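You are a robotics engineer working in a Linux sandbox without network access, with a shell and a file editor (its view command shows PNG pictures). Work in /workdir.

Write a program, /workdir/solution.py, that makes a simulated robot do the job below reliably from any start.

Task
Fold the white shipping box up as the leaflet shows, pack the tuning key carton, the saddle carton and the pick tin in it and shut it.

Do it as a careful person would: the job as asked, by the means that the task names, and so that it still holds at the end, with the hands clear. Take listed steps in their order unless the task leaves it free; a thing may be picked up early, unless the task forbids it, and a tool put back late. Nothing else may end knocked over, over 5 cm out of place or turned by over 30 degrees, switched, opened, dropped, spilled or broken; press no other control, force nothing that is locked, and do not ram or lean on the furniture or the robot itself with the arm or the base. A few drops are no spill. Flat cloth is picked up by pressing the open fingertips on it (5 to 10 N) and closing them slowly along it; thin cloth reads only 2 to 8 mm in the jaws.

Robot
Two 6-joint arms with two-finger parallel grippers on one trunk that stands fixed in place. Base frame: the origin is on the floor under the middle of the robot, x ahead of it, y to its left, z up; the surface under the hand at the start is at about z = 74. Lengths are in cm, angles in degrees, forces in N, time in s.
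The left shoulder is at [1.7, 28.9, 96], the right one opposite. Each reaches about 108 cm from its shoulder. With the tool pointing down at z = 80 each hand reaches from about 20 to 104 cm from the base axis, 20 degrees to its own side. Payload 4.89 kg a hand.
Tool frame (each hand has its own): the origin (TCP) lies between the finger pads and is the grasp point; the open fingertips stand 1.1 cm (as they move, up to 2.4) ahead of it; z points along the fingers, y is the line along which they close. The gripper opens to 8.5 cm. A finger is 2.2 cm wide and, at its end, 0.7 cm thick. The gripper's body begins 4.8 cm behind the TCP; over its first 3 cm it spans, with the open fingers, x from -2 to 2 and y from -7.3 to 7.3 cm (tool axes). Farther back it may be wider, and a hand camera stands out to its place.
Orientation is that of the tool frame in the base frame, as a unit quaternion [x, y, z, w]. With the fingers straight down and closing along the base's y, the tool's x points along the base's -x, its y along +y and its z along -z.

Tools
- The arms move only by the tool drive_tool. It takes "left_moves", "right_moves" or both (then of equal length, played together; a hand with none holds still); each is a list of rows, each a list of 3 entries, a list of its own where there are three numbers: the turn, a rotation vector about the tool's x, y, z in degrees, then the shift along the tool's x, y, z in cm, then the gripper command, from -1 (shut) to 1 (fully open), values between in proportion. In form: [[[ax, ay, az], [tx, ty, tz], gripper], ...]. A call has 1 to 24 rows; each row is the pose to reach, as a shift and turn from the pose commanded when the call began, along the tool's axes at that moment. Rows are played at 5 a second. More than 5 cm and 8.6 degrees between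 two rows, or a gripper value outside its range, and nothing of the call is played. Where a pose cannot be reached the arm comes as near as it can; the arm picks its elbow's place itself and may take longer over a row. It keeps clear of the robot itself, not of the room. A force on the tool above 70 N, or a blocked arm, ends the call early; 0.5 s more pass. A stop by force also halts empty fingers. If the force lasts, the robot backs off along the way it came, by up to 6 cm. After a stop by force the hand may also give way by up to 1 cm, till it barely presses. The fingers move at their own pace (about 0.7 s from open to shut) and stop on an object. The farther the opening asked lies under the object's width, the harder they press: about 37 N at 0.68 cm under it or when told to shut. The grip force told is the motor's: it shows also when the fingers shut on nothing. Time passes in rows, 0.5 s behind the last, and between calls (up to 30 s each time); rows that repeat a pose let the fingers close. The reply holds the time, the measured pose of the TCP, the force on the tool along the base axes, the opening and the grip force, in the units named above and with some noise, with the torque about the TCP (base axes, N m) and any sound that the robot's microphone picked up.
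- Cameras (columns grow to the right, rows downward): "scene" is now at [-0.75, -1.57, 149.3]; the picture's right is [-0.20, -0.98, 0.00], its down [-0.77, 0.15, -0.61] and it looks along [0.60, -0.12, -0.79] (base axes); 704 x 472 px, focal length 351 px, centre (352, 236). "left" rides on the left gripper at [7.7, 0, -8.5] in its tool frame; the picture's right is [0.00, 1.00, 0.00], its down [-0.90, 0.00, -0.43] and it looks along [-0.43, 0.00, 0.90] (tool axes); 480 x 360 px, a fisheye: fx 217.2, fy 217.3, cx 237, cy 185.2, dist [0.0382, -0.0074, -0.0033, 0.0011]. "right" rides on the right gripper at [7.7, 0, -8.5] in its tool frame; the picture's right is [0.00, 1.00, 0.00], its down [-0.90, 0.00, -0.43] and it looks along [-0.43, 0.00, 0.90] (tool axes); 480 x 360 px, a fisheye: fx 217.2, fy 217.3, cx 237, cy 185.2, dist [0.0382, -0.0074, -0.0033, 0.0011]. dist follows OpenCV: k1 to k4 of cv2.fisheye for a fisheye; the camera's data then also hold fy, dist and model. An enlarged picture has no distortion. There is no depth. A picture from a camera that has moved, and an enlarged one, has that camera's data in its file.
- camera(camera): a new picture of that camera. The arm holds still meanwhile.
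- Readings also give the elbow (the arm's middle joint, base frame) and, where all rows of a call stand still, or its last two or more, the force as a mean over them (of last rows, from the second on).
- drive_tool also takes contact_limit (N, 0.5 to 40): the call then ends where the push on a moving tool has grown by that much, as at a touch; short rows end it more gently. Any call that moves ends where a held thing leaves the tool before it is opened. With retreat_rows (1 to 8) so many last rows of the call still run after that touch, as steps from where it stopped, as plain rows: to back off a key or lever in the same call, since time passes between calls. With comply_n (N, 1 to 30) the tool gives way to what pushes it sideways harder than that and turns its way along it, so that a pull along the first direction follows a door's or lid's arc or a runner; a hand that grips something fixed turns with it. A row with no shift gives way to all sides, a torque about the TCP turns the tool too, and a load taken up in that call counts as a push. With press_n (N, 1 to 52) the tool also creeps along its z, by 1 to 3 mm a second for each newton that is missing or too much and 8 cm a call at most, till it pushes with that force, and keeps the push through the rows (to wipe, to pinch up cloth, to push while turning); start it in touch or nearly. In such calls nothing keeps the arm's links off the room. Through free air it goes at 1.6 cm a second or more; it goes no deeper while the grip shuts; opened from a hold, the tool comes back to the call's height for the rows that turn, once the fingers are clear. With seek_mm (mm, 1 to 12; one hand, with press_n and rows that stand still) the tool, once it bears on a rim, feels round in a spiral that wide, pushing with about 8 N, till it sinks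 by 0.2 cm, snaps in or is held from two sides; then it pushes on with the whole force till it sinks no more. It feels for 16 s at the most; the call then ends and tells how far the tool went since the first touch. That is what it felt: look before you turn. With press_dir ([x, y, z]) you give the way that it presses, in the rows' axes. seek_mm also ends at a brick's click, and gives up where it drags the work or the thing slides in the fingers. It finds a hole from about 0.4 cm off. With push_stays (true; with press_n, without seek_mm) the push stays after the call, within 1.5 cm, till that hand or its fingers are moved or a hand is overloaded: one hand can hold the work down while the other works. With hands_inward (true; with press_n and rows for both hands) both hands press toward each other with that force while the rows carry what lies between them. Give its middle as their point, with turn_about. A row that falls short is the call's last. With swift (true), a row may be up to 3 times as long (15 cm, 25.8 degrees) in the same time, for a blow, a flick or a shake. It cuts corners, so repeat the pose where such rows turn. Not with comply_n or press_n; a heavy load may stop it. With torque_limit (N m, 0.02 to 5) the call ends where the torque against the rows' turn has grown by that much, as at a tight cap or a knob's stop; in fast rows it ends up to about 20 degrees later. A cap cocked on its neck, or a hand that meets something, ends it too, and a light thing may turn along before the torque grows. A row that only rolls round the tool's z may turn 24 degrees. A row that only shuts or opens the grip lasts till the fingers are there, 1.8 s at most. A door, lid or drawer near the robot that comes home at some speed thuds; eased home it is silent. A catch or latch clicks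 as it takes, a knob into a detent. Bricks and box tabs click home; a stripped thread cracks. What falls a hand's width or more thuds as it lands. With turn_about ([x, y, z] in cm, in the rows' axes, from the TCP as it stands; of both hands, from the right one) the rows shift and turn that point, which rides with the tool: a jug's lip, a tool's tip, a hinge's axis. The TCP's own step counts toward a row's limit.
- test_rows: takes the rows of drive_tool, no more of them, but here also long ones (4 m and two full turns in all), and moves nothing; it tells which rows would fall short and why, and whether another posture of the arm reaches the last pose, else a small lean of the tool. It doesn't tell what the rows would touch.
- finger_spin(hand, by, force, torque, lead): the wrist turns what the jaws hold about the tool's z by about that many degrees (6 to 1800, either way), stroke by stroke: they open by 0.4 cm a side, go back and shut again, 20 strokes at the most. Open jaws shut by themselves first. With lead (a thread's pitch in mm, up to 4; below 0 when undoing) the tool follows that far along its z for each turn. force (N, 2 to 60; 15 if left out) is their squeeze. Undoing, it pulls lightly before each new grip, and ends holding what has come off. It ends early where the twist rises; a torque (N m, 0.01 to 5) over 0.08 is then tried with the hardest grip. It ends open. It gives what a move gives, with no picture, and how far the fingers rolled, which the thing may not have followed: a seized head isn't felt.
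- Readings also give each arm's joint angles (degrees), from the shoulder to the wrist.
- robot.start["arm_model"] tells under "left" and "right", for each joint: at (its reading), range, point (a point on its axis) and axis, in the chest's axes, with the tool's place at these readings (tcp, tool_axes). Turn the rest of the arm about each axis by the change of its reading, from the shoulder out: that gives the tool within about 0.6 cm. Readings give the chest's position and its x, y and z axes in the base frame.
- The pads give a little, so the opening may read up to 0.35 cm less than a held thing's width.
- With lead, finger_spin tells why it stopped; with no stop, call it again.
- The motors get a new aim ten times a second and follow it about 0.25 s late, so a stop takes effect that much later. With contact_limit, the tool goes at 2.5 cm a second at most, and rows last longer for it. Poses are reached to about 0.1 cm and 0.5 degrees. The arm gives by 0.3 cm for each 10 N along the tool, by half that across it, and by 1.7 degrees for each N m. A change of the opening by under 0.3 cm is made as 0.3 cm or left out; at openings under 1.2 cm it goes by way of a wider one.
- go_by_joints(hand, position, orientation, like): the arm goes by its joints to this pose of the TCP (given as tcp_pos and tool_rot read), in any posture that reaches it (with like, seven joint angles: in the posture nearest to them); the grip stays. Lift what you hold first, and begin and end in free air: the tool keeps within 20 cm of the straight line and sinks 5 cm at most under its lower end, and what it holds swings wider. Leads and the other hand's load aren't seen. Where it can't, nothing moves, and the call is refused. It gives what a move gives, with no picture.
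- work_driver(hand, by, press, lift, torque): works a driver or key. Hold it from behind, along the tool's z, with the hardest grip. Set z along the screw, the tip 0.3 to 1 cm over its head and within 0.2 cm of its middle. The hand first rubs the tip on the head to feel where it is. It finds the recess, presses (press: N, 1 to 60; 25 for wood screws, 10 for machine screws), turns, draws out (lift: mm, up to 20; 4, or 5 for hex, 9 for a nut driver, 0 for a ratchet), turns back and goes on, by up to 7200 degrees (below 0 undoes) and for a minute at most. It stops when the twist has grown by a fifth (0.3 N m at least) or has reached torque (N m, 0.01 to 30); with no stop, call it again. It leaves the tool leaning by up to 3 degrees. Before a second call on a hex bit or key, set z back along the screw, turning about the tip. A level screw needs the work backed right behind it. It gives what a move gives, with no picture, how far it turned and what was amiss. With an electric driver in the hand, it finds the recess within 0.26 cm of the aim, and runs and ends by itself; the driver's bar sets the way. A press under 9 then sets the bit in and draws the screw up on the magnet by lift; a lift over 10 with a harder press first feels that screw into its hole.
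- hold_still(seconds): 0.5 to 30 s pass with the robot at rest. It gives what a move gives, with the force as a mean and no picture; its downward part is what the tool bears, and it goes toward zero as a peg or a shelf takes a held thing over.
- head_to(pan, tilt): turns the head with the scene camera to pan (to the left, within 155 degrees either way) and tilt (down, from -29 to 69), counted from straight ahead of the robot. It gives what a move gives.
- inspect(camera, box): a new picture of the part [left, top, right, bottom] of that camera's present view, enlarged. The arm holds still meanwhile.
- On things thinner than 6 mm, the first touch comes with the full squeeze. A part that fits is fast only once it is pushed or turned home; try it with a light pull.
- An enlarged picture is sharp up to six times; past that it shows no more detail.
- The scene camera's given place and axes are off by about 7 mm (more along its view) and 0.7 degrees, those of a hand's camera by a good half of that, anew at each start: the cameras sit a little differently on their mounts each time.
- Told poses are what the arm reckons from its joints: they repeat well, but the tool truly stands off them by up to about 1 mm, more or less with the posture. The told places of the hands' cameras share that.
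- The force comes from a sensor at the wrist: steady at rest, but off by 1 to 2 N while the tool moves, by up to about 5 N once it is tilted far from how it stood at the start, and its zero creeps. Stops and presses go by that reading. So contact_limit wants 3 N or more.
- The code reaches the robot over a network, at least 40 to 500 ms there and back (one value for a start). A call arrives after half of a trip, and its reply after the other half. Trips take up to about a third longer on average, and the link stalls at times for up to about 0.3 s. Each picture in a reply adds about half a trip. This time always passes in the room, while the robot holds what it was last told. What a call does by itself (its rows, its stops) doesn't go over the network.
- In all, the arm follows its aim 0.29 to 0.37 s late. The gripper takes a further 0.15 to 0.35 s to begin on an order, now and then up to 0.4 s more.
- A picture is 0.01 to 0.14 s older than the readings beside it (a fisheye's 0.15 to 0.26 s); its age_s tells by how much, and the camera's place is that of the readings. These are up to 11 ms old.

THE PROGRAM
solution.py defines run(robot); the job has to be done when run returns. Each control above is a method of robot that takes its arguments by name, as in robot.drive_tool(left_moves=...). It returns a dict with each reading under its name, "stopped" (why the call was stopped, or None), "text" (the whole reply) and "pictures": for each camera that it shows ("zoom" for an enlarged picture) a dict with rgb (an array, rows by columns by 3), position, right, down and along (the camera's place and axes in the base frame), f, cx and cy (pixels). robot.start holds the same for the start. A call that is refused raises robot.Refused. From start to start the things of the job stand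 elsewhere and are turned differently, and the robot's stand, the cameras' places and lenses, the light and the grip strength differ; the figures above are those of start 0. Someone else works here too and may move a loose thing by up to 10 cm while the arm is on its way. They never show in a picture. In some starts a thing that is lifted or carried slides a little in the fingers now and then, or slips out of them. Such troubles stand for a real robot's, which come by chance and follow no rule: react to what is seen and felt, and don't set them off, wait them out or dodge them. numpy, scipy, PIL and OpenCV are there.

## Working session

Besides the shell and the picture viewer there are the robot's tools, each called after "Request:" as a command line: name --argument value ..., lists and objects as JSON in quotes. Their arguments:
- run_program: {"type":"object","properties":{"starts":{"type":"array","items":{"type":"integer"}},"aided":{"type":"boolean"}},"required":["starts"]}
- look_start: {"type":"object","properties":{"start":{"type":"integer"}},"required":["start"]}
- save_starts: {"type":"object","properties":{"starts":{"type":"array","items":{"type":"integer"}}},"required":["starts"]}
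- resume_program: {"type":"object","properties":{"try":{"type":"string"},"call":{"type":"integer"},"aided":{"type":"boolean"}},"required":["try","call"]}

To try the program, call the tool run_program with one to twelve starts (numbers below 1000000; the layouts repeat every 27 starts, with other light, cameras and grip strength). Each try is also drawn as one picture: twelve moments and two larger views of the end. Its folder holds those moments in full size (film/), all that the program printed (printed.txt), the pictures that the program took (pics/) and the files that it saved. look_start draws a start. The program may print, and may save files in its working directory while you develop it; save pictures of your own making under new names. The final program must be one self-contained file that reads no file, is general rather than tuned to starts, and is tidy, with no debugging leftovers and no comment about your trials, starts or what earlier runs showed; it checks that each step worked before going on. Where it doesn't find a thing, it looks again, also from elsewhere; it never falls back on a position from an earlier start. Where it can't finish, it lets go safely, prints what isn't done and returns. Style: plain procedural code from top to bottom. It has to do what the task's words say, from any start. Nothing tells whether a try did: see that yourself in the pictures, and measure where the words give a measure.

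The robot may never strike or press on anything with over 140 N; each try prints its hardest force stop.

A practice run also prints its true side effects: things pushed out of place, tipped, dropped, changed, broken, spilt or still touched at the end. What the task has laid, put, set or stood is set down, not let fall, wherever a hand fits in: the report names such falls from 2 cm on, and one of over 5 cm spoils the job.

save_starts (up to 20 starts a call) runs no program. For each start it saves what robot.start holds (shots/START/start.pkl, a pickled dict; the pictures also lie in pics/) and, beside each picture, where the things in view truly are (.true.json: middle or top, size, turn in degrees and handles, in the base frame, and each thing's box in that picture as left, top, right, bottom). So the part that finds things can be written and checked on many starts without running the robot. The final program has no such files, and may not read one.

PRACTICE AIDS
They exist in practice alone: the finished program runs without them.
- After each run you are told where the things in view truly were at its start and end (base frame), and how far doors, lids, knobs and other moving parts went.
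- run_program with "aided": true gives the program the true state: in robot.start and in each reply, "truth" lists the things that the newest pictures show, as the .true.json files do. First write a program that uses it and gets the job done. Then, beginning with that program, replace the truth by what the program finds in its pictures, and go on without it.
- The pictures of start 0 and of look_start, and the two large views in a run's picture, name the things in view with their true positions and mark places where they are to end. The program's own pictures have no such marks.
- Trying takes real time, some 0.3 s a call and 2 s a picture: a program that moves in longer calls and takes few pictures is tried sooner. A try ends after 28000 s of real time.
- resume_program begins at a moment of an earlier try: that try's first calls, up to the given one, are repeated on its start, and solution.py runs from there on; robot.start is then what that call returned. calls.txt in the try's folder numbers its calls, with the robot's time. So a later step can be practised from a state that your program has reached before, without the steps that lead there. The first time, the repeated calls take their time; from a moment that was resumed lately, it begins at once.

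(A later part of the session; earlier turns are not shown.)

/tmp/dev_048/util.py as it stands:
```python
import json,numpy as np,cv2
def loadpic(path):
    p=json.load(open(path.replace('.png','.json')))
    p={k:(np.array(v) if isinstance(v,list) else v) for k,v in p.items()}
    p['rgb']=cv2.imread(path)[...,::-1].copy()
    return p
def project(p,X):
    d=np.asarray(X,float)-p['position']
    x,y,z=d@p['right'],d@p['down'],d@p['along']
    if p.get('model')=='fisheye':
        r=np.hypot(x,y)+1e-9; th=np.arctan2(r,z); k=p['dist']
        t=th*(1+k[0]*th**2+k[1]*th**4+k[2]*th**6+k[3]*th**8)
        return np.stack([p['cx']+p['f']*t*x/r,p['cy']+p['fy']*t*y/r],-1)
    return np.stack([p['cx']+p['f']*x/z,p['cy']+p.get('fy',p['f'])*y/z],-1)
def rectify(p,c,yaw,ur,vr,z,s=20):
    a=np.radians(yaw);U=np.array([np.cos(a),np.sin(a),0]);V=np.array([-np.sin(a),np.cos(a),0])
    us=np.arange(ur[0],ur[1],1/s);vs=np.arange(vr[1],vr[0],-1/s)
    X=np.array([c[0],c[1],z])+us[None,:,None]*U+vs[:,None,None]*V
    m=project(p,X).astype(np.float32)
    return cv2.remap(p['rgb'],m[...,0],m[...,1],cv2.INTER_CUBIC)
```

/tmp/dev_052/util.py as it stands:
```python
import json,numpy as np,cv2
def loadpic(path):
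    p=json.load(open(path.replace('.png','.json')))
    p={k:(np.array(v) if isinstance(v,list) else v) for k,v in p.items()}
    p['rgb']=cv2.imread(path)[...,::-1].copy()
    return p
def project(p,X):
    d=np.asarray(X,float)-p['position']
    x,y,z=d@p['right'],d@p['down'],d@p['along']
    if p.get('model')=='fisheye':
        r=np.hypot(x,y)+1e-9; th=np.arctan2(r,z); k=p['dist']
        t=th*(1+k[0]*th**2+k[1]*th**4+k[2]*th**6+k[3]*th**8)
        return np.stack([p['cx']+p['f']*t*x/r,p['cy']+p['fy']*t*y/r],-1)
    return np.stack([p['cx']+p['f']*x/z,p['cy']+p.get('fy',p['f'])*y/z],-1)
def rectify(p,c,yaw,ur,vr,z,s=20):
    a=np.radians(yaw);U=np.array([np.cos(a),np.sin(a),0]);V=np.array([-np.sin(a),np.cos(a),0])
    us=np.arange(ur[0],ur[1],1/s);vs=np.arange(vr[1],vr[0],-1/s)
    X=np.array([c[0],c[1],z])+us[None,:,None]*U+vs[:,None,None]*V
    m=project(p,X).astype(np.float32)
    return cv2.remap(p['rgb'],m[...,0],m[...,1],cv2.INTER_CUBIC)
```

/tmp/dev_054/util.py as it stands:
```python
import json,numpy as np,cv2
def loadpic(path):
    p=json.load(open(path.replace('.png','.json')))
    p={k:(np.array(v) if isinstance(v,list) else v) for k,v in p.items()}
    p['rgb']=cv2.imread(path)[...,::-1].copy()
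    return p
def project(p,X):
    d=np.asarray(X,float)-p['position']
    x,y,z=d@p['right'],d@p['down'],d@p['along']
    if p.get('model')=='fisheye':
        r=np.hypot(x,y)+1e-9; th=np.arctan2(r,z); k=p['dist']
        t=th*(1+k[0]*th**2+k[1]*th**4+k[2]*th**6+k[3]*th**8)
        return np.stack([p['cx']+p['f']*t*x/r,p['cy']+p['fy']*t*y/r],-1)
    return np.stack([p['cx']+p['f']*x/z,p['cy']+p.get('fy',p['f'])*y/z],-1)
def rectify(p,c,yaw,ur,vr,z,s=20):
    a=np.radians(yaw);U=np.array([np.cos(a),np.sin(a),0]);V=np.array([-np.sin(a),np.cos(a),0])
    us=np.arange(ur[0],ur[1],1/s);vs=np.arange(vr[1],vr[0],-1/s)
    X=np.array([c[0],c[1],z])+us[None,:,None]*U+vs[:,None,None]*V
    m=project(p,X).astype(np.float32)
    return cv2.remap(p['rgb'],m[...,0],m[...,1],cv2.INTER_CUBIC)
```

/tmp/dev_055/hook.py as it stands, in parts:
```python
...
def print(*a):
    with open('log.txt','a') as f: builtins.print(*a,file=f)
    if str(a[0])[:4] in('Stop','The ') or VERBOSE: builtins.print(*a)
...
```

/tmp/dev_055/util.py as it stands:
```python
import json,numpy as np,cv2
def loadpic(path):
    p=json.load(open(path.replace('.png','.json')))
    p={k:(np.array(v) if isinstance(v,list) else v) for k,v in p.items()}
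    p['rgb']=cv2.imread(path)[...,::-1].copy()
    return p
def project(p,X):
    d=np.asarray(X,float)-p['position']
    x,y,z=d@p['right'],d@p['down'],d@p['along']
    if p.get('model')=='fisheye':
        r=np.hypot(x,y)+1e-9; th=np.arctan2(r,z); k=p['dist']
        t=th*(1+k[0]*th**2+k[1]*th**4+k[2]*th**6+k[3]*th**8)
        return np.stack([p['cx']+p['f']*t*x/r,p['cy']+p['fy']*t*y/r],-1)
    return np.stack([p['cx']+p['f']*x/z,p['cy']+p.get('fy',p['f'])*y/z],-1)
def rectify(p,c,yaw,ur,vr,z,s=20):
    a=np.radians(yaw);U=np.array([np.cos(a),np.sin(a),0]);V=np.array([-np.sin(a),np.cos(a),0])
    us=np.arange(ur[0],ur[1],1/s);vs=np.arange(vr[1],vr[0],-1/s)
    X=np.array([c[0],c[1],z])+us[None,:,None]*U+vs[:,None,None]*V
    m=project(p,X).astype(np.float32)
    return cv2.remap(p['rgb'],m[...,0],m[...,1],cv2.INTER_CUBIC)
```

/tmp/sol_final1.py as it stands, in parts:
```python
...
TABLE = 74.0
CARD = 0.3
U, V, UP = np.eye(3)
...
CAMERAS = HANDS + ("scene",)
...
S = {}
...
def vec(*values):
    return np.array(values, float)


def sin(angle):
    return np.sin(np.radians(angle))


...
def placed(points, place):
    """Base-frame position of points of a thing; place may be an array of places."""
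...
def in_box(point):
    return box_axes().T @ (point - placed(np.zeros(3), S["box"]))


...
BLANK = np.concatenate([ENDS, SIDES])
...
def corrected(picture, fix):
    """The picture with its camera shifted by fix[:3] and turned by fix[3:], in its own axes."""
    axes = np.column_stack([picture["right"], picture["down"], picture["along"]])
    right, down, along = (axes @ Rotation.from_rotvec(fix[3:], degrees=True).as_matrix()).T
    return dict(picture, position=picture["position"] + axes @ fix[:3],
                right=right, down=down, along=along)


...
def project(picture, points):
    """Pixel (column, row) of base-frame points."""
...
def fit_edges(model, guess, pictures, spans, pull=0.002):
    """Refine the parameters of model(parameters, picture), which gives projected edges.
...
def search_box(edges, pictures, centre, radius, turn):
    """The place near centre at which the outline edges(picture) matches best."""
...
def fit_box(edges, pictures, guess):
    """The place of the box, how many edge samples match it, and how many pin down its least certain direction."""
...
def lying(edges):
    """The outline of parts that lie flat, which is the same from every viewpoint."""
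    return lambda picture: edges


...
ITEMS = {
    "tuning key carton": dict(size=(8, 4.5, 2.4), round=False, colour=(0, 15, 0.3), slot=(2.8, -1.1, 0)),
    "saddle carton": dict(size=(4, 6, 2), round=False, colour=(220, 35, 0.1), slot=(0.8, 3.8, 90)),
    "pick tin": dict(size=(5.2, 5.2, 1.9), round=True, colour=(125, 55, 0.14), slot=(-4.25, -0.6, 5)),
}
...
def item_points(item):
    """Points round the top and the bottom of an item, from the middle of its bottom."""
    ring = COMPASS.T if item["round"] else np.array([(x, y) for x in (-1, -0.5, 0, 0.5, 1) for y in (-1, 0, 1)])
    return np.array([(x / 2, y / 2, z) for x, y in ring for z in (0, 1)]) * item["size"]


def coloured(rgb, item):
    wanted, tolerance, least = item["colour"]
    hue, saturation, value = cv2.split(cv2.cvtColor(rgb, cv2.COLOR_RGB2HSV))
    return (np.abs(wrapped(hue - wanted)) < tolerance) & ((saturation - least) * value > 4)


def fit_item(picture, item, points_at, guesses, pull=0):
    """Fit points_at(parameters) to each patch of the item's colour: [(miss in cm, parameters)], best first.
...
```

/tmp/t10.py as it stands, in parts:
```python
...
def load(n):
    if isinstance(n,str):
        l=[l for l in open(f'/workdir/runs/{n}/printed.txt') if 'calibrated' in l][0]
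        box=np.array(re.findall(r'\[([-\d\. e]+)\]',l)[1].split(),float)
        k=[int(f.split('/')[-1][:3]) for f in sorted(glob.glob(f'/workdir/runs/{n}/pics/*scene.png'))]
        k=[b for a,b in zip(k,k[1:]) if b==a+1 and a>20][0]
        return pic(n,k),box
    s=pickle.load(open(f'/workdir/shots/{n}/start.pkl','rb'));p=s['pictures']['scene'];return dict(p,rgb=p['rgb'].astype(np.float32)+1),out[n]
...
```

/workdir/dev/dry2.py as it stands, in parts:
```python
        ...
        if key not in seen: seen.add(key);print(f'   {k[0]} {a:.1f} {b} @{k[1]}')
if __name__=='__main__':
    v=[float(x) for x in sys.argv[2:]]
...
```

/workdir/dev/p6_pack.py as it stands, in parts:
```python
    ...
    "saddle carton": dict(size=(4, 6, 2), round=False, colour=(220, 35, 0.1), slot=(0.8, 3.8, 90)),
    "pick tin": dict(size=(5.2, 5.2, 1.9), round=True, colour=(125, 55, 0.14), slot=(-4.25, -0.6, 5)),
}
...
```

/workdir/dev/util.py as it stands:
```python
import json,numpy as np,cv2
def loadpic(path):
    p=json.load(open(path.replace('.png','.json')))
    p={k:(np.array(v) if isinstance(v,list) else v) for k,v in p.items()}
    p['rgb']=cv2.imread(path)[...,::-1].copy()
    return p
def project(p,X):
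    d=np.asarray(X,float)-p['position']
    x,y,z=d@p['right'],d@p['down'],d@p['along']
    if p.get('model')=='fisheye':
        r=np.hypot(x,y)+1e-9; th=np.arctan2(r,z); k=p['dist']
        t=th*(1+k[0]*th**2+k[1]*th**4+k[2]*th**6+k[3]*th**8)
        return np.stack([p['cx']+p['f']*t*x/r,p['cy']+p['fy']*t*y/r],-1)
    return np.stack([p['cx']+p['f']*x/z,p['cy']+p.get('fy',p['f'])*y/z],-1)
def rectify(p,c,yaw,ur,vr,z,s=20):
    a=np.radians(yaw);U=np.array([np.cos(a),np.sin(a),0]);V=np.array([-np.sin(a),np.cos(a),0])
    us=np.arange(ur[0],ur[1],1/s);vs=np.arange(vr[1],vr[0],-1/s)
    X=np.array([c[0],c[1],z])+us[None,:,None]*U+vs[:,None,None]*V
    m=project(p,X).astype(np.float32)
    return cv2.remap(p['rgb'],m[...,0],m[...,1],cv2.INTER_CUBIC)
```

```bash
cd /workdir && cat > /tmp/chk.py <<'E'
import sys,glob,cv2,json,numpy as np,os
sys.path.insert(0,'/workdir');import solution as s
rows=[]
for d in sorted(glob.glob(f'/workdir/runs/{sys.argv[1]}_*')):
    L=sorted(glob.glob(d+'/pics/*_left.png'));best=None
    for f in L[-9:-2]:
        j=json.load(open(f[:-4]+'.json'));im=cv2.imread(f);rgb=im[...,::-1].astype(np.float32)+1
        n=min(s.coloured(np.ascontiguousarray(rgb),it).sum() for it in s.ITEMS.values())
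        if j['along'][2]<-.85 and j['position'][2]>104 and n>50: best=im
    a=best[20:260,110:370] if best is not None else np.zeros((240,260,3),np.uint8)
    b=cv2.resize(cv2.imread(L[-1])[0:300,78:403],(260,240))
    t=np.hstack([a,b]).copy();cv2.putText(t,d.split('start')[-1],(4,20),0,.7,(0,255,255),2);rows.append(t)
while len(rows)%3: rows.append(0*rows[0])
cv2.imwrite('/tmp/a.png',np.vstack([np.hstack(rows[i:i+3]) for i in range(0,len(rows),3)]))
E
python3 /tmp/chk.py 056; cat runs/056_*/printed.txt | sort | uniq -c
```

```text
     12 The box is folded, packed and shut.
```

View /tmp/a.png

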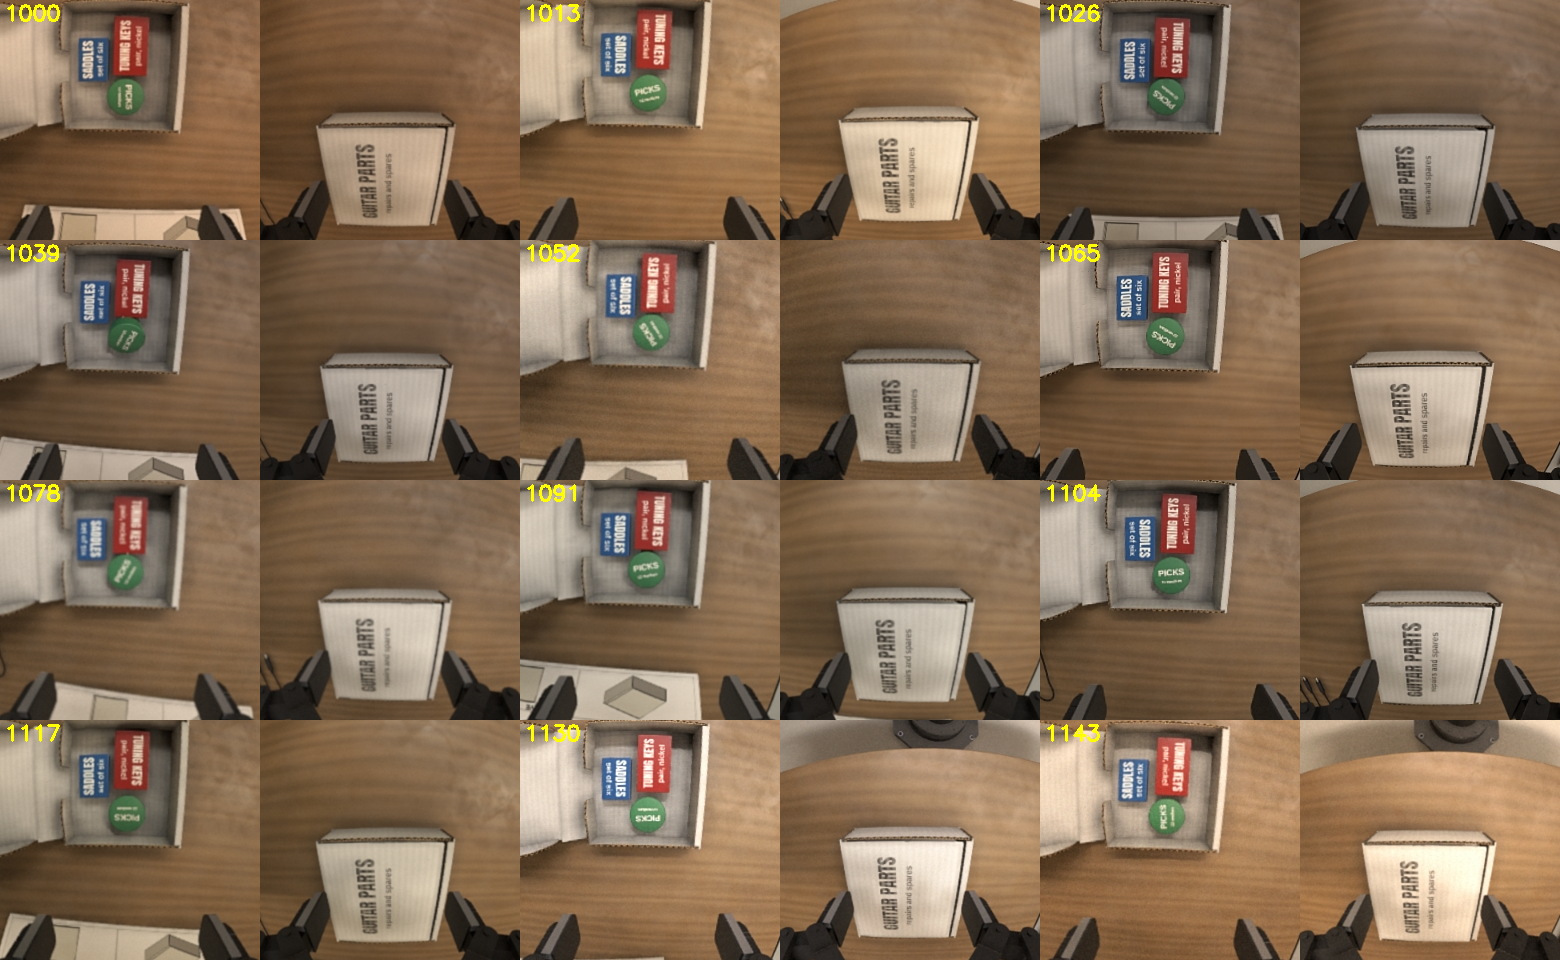

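```bash
cd /workdir && cat > /tmp/grips.py <<'E'
import sys,glob,json,numpy as np,os
for d in sorted(glob.glob(f'/workdir/runs/{sys.argv[1]}_*')):
    out=[]
    for f in sorted(glob.glob(d+'/pics/*_left.json')):
        j=json.load(open(f));p,r,dn,a=(np.array(j[k]) for k in('position','right','down','along'))
        x=-.9*dn-.43*a;z=-.43*dn+.9*a;t=p-7.7*x+8.5*z
        if t[2]<77.6 and z[2]<-.97 and int(os.path.basename(f).split('_')[0])>230: out.append(f"{os.path.basename(f).split('_')[0]}({t[0]:.0f},{t[1]:.0f},{t[2]:.1f})")
    print(d.split('start')[-1],len(out),*out)
E
python3 /tmp/grips.py 056; echo; python3 /tmp/grips.py 055 | cut -c1-160; ls runs/056_start1039/pics/*.png | tail -22 | xargs -n1 basename | tr '\n' ' '
```

```text
1000 3 347(43,4,76.8) 388(67,17,76.5) 448(70,16,76.8)
1013 3 356(58,14,76.9) 416(77,8,76.6) 458(81,16,76.7)
1026 3 374(70,5,77.0) 415(49,4,76.5) 456(78,17,76.7)
1039 3 315(55,16,77.0) 356(69,18,76.5) 397(81,12,76.8)
1052 3 395(57,6,77.0) 455(75,-6,76.6) 496(84,7,76.7)
1065 4 372(50,4,76.9) 405(50,3,77.0) 447(60,4,76.6) 489(75,6,76.7)
1078 3 348(61,19,76.9) 426(71,16,76.6) 468(79,20,76.8)
1091 3 300(43,-6,77.0) 361(79,2,76.7) 402(69,0,76.7)
1104 4 347(71,22,76.9) 388(55,23,76.6) 408(55,23,76.6) 468(79,22,76.8)
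1117 3 352(89,13,76.8) 394(59,17,76.7) 435(70,6,76.8)
1130 3 335(53,2,76.9) 395(76,-7,76.6) 436(81,1,76.9)
1143 3 331(64,6,76.9) 373(75,7,76.6) 434(81,4,76.9)

163 3 358(43,4,76.8) 399(67,17,76.5) 440(79,16,76.7)
165 3 376(62,7,77.0) 417(82,15,76.5) 477(84,11,76.8)
166 3 358(54,12,77.0) 399(65,10,76.6) 441(74,11,76.9)
167 3 391(62,21,76.9) 451(69,21,76.6) 492(76,27,76.9)
168 4 372(62,10,76.9) 410(49,-1,76.9) 451(71,9,76.6) 492(83,3,76.7)
169 3 356(49,-1,77.0) 397(63,2,76.6) 438(73,-1,76.9)
171 3 360(64,5,76.8) 401(76,7,76.7) 462(81,4,76.8)
173 3 307(43,-6,77.0) 349(78,-6,76.5) 391(69,0,76.9)
174 4 354(50,4,77.0) 395(60,4,76.7) 418(54,4,76.6) 459(75,6,76.7)
175 3 347(55,15,76.9) 388(69,18,76.8) 429(81,12,76.8)
176 4 340(58,14,76.9) 363(56,14,76.9) 423(77,8,76.6) 465(82,16,76.7)
177 3 359(68,16,76.9) 414(79,4,76.5) 475(84,15,76.9)
379_scene.png 381_scene.png 383_scene.png 386_left.png 389_left.png 392_left.png 397_left.png 400_left.png 403_left.png 404_scene.png 406_left.png 410_left.png 417_left.png 419_left.png 420_scene.png 423_left.png 424_scene.png 435_left.png 436_scene.png 451_left.png 452_scene.png 453_left.png 
```

```bash
cd /workdir && ls runs/056_start1065/pics/*.png | xargs -n1 basename | awk -F_ '$1>=368 && $1<=406' | tr '\n' ' '; echo; ls runs/056_start1104/pics/*.png | xargs -n1 basename | awk -F_ '$1>=384 && $1<=409' | tr '\n' ' '; echo; ls runs/056_start1026/pics/*.png | xargs -n1 basename | awk -F_ '$1>=345 && $1<=376' | tr '\n' ' '; python3 - <<'E'
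import cv2,numpy as np,glob,os
def g(s,lo,hi,n):
    fs=[f for f in sorted(glob.glob(f'/workdir/runs/056_start{s}/pics/*_left.png')) if lo<=int(os.path.basename(f).split('_')[0])<=hi][:n]
    ims=[]
    for f in fs:
        im=cv2.resize(cv2.imread(f),(320,240),interpolation=cv2.INTER_AREA);cv2.putText(im,f'{s} '+os.path.basename(f)[:3],(4,18),0,.6,(0,255,255),2);ims.append(im)
    return np.hstack(ims+[np.zeros((240,320,3),np.uint8)]*(n-len(ims)))
z=[cv2.resize(cv2.imread(f'/workdir/runs/056_start1039/pics/{n}_left.png')[y:y+150,140:340],(533,400),interpolation=cv2.INTER_CUBIC) for n,y in((410,150),(417,30),(419,30))]
z=np.hstack(z+[np.zeros((400,1,3),np.uint8)])
cv2.imwrite('/tmp/a.png',np.vstack([z,g(1065,372,405,5),g(1104,388,408,5),g(1026,350,374,5)]))
E
```

```text
372_left.png 375_left.png 380_left.png 384_left.png 391_left.png 394_left.png 397_left.png 400_left.png 405_left.png 
388_left.png 393_left.png 396_left.png 400_left.png 403_left.png 408_left.png 
358_scene.png 360_scene.png 363_left.png 366_left.png 369_left.png 374_left.png 
```

View /tmp/a.png

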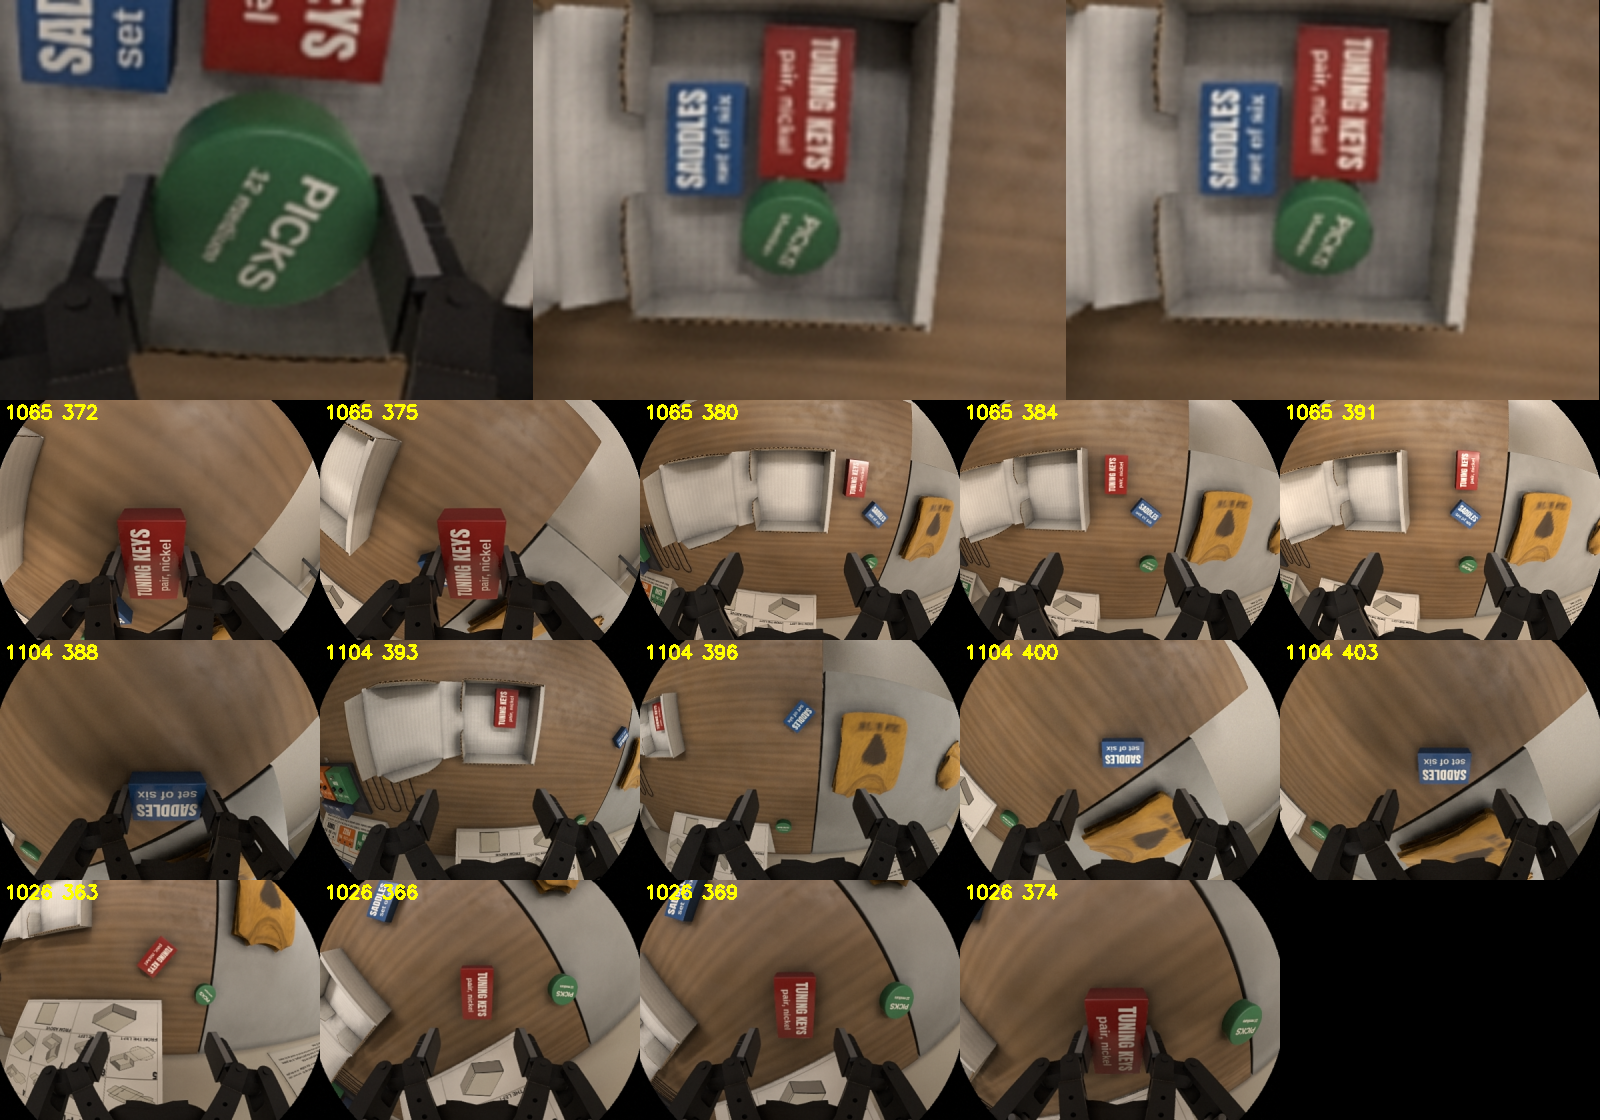

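```bash
cd /workdir; cat /tmp/off.py; cat runs/056_start1039/pics/417_left.json; grep calibrated runs/055_*/log.txt | cut -c1-220 | head -4
```

```text
import sys;sys.path.insert(0,'/workdir/dev')
import util,glob,numpy as np,cv2
src=''.join(open(f'/workdir/dev/{p}.py').read() for p in 'p1_base p2_move p3_vision p4_plan p5_fold p6_pack p7_run'.split())
exec(compile(src,'sol','exec'),globals())
np.set_printoptions(precision=2,suppress=True,linewidth=200)
FIX={'038_start20':dict(left=[0.01,-0.07,0.19,0.19,0.08,-0.18],right=[-0.57,0.06,0.33,-0.04,-0.12,0.11],scene=[-0.01,0.24,-0.45,-0.3,0.12,0.17]),
'038_start1':dict(left=[0.45,-0.48,-0.2,0.05,0.17,0.36],right=[0.03,0.24,0.3,-0.02,0.27,0.06],scene=[-0.51,0.33,-0.18,-0.35,-0.17,0.48])}
def fixof(run):
    if run in FIX: return FIX[run]
    import re
    l=[l for l in open(f'/workdir/runs/{run}/printed.txt') if 'calibrated' in l][-1]
    g=[np.array(x.split(),float) for x in re.findall(r'\[([-\d\. e]+)\]',l)]
    return dict(zip(('left','right','scene'),[x for x in g if len(x)==6]))
def pic(run,n,fix=None):
    f=glob.glob(f'/workdir/runs/{run}/pics/{n:03d}_*.png')[0];cam=f[:-4].split('_')[-1]
    p=util.loadpic(f);p['camera']=cam;p['rgb']=p['rgb'].astype(np.float32)+1
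    return corrected(p,np.array((fix or fixof(run))[cam]))
def draw(p,pts,s=2,col=(0,255,0)):
    im=cv2.resize(np.clip(p['rgb'],0,255).astype(np.uint8)[...,::-1],None,fx=s,fy=s,interpolation=cv2.INTER_CUBIC).copy()
    for x,y in (project(p,pts)+.5)*s: cv2.circle(im,(int(x),int(y)),1,col,-1)
    return im
{"position": [54.65, -16.45, 106.51], "right": [-0.001, 1.0, -0.0058], "down": [0.905, 0.0034, 0.4254], "along": [0.4254, -0.0048, -0.905], "f": 217.2, "cx": 237.0, "cy": 185.2, "fy": 217.3, "dist": [0.0382, -0.0074, -0.0033, 0.0011], "model": "fisheye", "age_s": 0.214}runs/055_start163/log.txt:[33] calibrated [ 58.82  -9.76 172.33] [ 0.02 -0.06  0.33] [0.19 0.19 0.15 0.11 0.49 0.44] [ 0.3   0.04  0.02  0.38 -0.08  0.07] [ 0.31 -0.05 -0.28  0.83  0.27 -0.21]
runs/055_start165/log.txt:[33] calibrated [ 73.46 -12.72 167.41] [-0.14 -0.02  0.41] [ 0.31 -0.06  0.33 -0.16 -0.02  0.34] [-0.09 -0.01  0.64 -0.09  0.37  0.11] [-0.23  0.24 -0.12  0.12  0.17 -0.14]
runs/055_start166/log.txt:[33] calibrated [ 52.13 -14.37 209.83] [-0.07  0.03 -0.17] [-0.16  0.03  0.14 -0.04 -0.26 -0.02] [-0.25 -0.15  0.2   0.03 -0.17  0.16] [ 0.3   0.08  0.23  0.12 -0.38 -0.  ]
runs/055_start167/log.txt:[33] calibrated [ 59.53  -7.21 117.34] [ 0.03 -0.01  0.34] [ 0.28  0.17  0.64  0.    0.03 -0.2 ] [-0.33  0.15 -0.6  -0.08 -0.27  0.02] [-0.1   0.02  1.03  0.08  0.02  0.  ]
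```

```bash
cd /workdir && cat > /tmp/lean.py <<'E'
exec(open('/tmp/off.py').read())
import os,pickle,json
def num(f): return int(os.path.basename(f).split('_')[0])
def load(f,fix):
    cam=f[:-4].split('_')[-1];p=util.loadpic(f);p['camera']=cam;p['rgb']=p['rgb'].astype(np.float32)+1
    return corrected(p,fix[cam])
def calib(d):
    c='/tmp/cal_'+os.path.basename(d)
    if os.path.exists(c): return pickle.load(open(c,'rb'))
    fs=[f for f in sorted(glob.glob(d+'/pics/*.png')) if num(f)>0]
    i=next(k for k,f in enumerate(fs) if 'left' in f);z={k:np.zeros(6) for k in CAMERAS}
    pictures=[load(f,z) for f in fs[i:i+9]]
    last=fit_box(lying(BLANK),pictures[-1:],search_box(lying(BLANK),pictures[-1:],vec(60,-15,180),34,180))[0]
    def model(values,picture): return project(corrected(picture,values[3:].reshape(3,6)[CAMERAS.index(picture['camera'])]),placed(BLANK,values[:3]))
    start=fit_box(lying(BLANK),pictures[:-1],search_box(lying(BLANK),pictures[:-1],last,4,6))[0]
    v,m=fit_edges(model,np.r_[start,np.zeros(18)],pictures,(2.5,1.2,.6,.3),np.repeat([.001,.1],[3,18]))
    r=dict(zip(CAMERAS,v[3:].reshape(3,6)));pickle.dump(r,open(c,'wb'));return r
def tcp(f):
    j=json.load(open(f[:-4]+'.json'));p,dn,a=(np.array(j[k]) for k in('position','down','along'))
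    return p-7.7*(-.9*dn-.43*a)+8.5*(-.43*dn+.9*a)
if __name__=='__main__':
  for d in sorted(g for a in sys.argv[1:] for g in glob.glob(f'/workdir/runs/{a}*')):
    fix=calib(d);L=sorted(glob.glob(d+'/pics/*_left.png'));f=[f for f in L[-9:] if tcp(f)[2]>97][-2];p=load(f,fix)
    S['box']=vec(54,-17.3,178);S['box']=fit_box(tray,[p],search_box(tray,[p],S['box'],6,6))[0];o=[]
    for n,it in ITEMS.items():
        pts=item_points(it);m,pl=fit_item(p,it,lambda q:placed(pts,q),[vec(54,-17,y) for y in (0,60,120)])[0]
        o.append(f"{n[:3]} {m:.2f} {in_box(vec(*pl[:2],74))[:2]}")
    it=ITEMS['pick tin'];pts=item_points(it)
    def tipped(q): return vec(*q[:2],TABLE+CARD+.95+2.6*sin(np.hypot(*q[2:])))+(pts-.95*UP)@Rotation.from_rotvec([*q[2:],0],degrees=True).as_matrix().T
    m,q=fit_item(p,it,tipped,[vec(58,-17,a,b) for a,b in((1,1),(0,20),(0,-20))])[0]
    print(d[14:],num(f),*o,f'tilt {m:.2f}',q[2:])
E
timeout 570 python3 /tmp/lean.py 056
```

```text
056_start1000 468 tun 0.08 [  2.59 -10.06] sad 0.14 [ 0.84 -5.04] pic 0.07 [-4.41 -9.39] tilt 0.03 [-5.02 -7.25]
056_start1013 478 tun 0.07 [ 2.94 -9.96] sad 0.11 [ 0.85 -4.91] pic 0.08 [-4.51 -9.34] tilt 0.02 [  5.46 -11.72]
056_start1026 476 tun 0.08 [ 2.61 -6.46] sad 0.05 [ 0.79 -1.62] pic 0.08 [-4.16 -5.94] tilt 0.05 [ 5.04 -2.31]
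056_start1039 417 tun 0.07 [ 2.83 -6.5 ] sad 0.06 [ 0.81 -1.34] pic 0.12 [-3.93 -5.9 ] tilt 0.07 [ -7.35 -11.72]
056_start1052 516 tun 0.08 [ 2.7  -7.91] sad 0.08 [ 0.79 -2.91] pic 0.09 [-4.18 -7.22] tilt 0.04 [  4.1  -12.52]
056_start1065 509 tun 0.08 [ 2.78 -7.82] sad 0.08 [ 0.73 -2.83] pic 0.09 [-4.45 -7.43] tilt 0.02 [ -6.12 -12.61]
056_start1078 488 tun 0.09 [ 2.76 -9.76] sad 0.08 [ 0.75 -4.39] pic 0.10 [-3.98 -9.25] tilt 0.05 [ 8.38 -0.95]
056_start1091 422 tun 0.08 [ 2.91 -1.04] sad 0.06 [0.86 3.93] pic 0.08 [-4.   -0.52] tilt 0.03 [  2.11 -12.17]
056_start1104 488 tun 0.09 [ 2.96 -7.95] sad 0.05 [ 0.83 -2.91] pic 0.08 [-4.18 -7.25] tilt 0.02 [2.96 4.81]
056_start1117 455 tun 0.09 [ 3.01 -6.49] sad 0.09 [ 0.77 -1.5 ] pic 0.14 [-4.45 -6.1 ] tilt 0.03 [ 2.71 16.8 ]
056_start1130 455 tun 0.08 [ 2.88 -7.87] sad 0.07 [ 0.65 -2.69] pic 0.09 [-4.52 -7.2 ] tilt 0.03 [0.4  5.87]
056_start1143 454 tun 0.09 [ 2.79 -9.87] sad 0.11 [ 0.81 -4.35] pic 0.09 [-4.33 -9.2 ] tilt 0.03 [ -1.9  -15.01]
```

```bash
cd /workdir && python3 - <<'E'
import cv2,numpy as np,glob
def crop(f,half,size,lab):
    im=cv2.imread(f);h=cv2.cvtColor(im,cv2.COLOR_BGR2HSV);m=((abs(h[...,0].astype(int)-65)<20)&(h[...,1]>90)&(h[...,2]>40)).astype(np.uint8)
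    if 'scene' in f: m[:, :250]=0;m[:,470:]=0;m[:150]=0
    n,l,st,c=cv2.connectedComponentsWithStats(m);k=1+st[1:,4].argmax();x,y=c[k].astype(int)
    t=cv2.resize(im[max(0,y-half):y+half,x-half:x+half],(size,size),interpolation=cv2.INTER_CUBIC);t=np.clip(t*1.35,0,255).astype(np.uint8)
    cv2.putText(t,lab,(4,20),0,.7,(0,255,255),2);return t
rows=[[],[]]
for s,n in((1039,417),(1091,422),(1078,488),(1052,516),(1026,476)):
    d=f'runs/056_start{s}/pics/'
    rows[0].append(crop(f'{d}{n}_left.png',34,320,str(s)))
    rows[1].append(crop(f'{d}{n+6}_left.png',45,320,str(s)))
cv2.imwrite('/tmp/a.png',np.vstack([np.hstack(r) for r in rows]))
E
```

```text
Traceback (most recent call last):
  File "<stdin>", line 11, in <module>
  File "<stdin>", line 6, in crop
cv2.error: OpenCV(4.12.0) /io/opencv/modules/imgproc/src/resize.cpp:4208: error: (-215:Assertion failed) !ssize.empty() in function 'resize'
```

View /tmp/a.png

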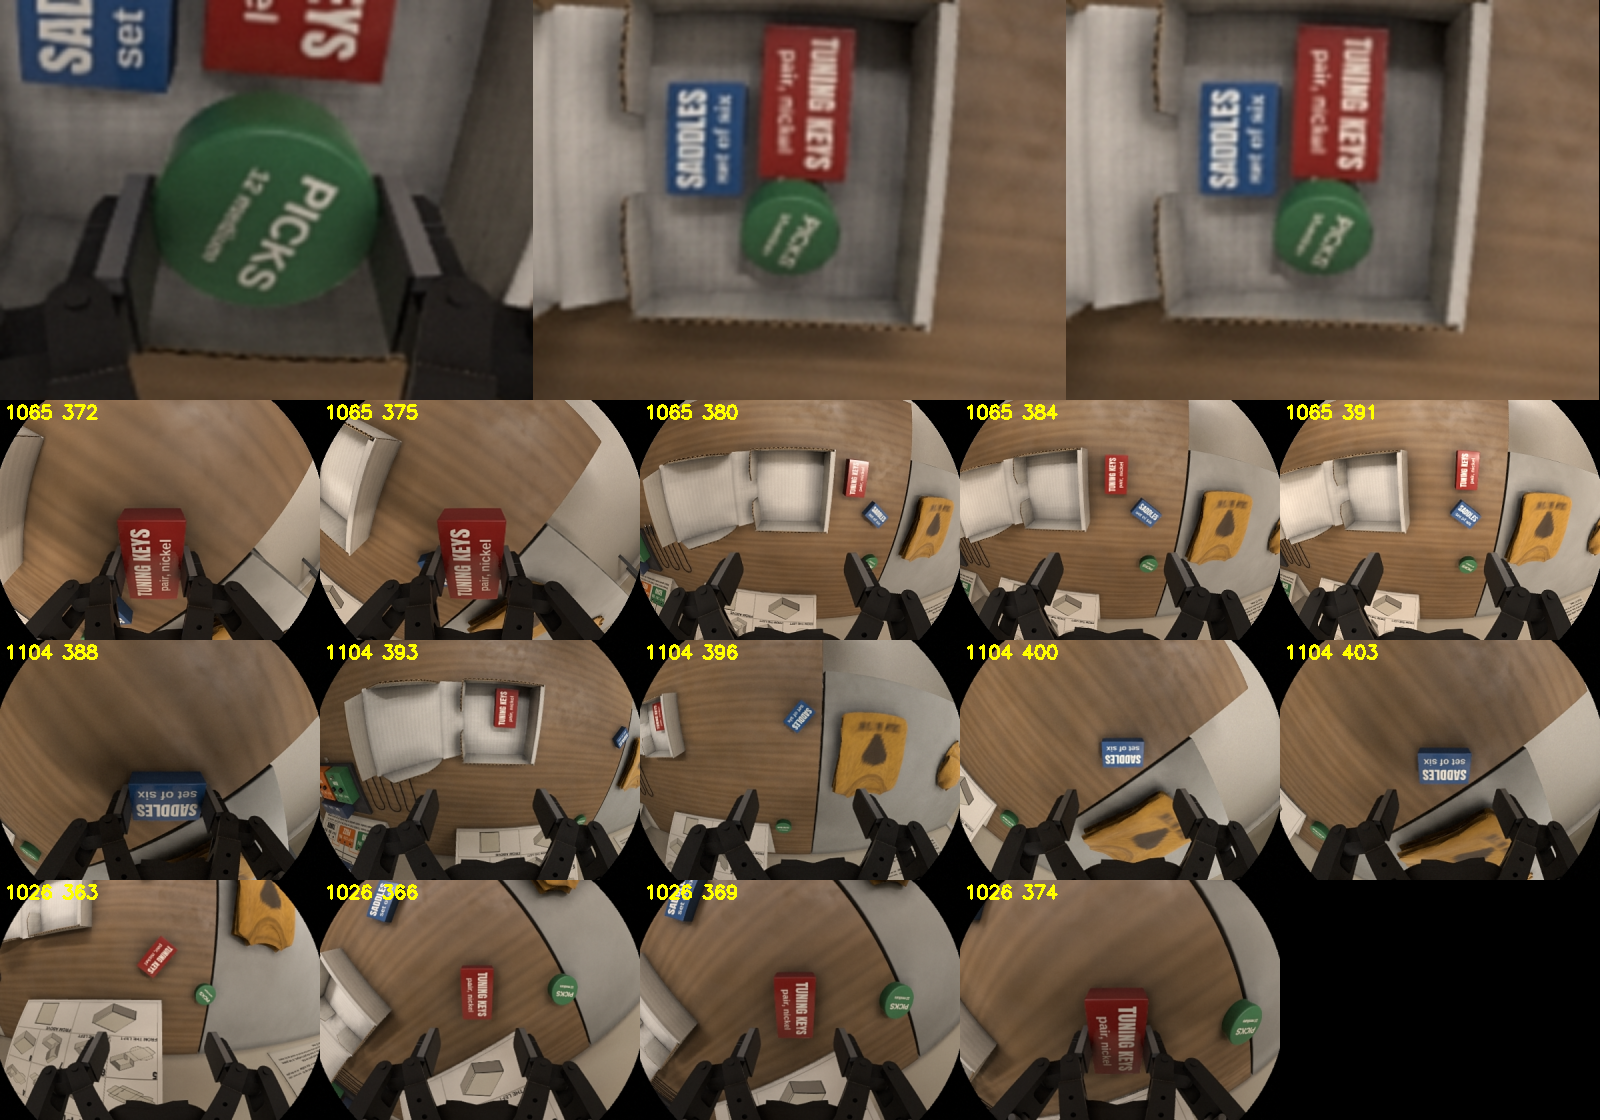

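```bash
cd /workdir && python3 - <<'E'
import cv2,numpy as np,glob
def crop(f,half,size,lab):
    im=cv2.imread(f);h=cv2.cvtColor(im,cv2.COLOR_BGR2HSV);m=((abs(h[...,0].astype(int)-65)<20)&(h[...,1]>90)&(h[...,2]>40)).astype(np.uint8)
    m[:,:150]=0;m[:,330:]=0
    n,l,st,c=cv2.connectedComponentsWithStats(m);k=1+st[1:,4].argmax();x,y=c[k]
    t=cv2.resize(cv2.getRectSubPix(im,(2*half,2*half),(x,y)),(size,size),interpolation=cv2.INTER_CUBIC);t=np.clip(t*1.35,0,255).astype(np.uint8)
    cv2.putText(t,lab,(4,20),0,.7,(0,255,255),2);return t
r=[crop(f'runs/056_start{s}/pics/{n}_left.png',34,300,str(s)) for s,n in((1039,417),(1091,422),(1078,488),(1052,516),(1026,476))]
cv2.imwrite('/tmp/a.png',np.hstack(r))
E
```

```text
(no output)
```

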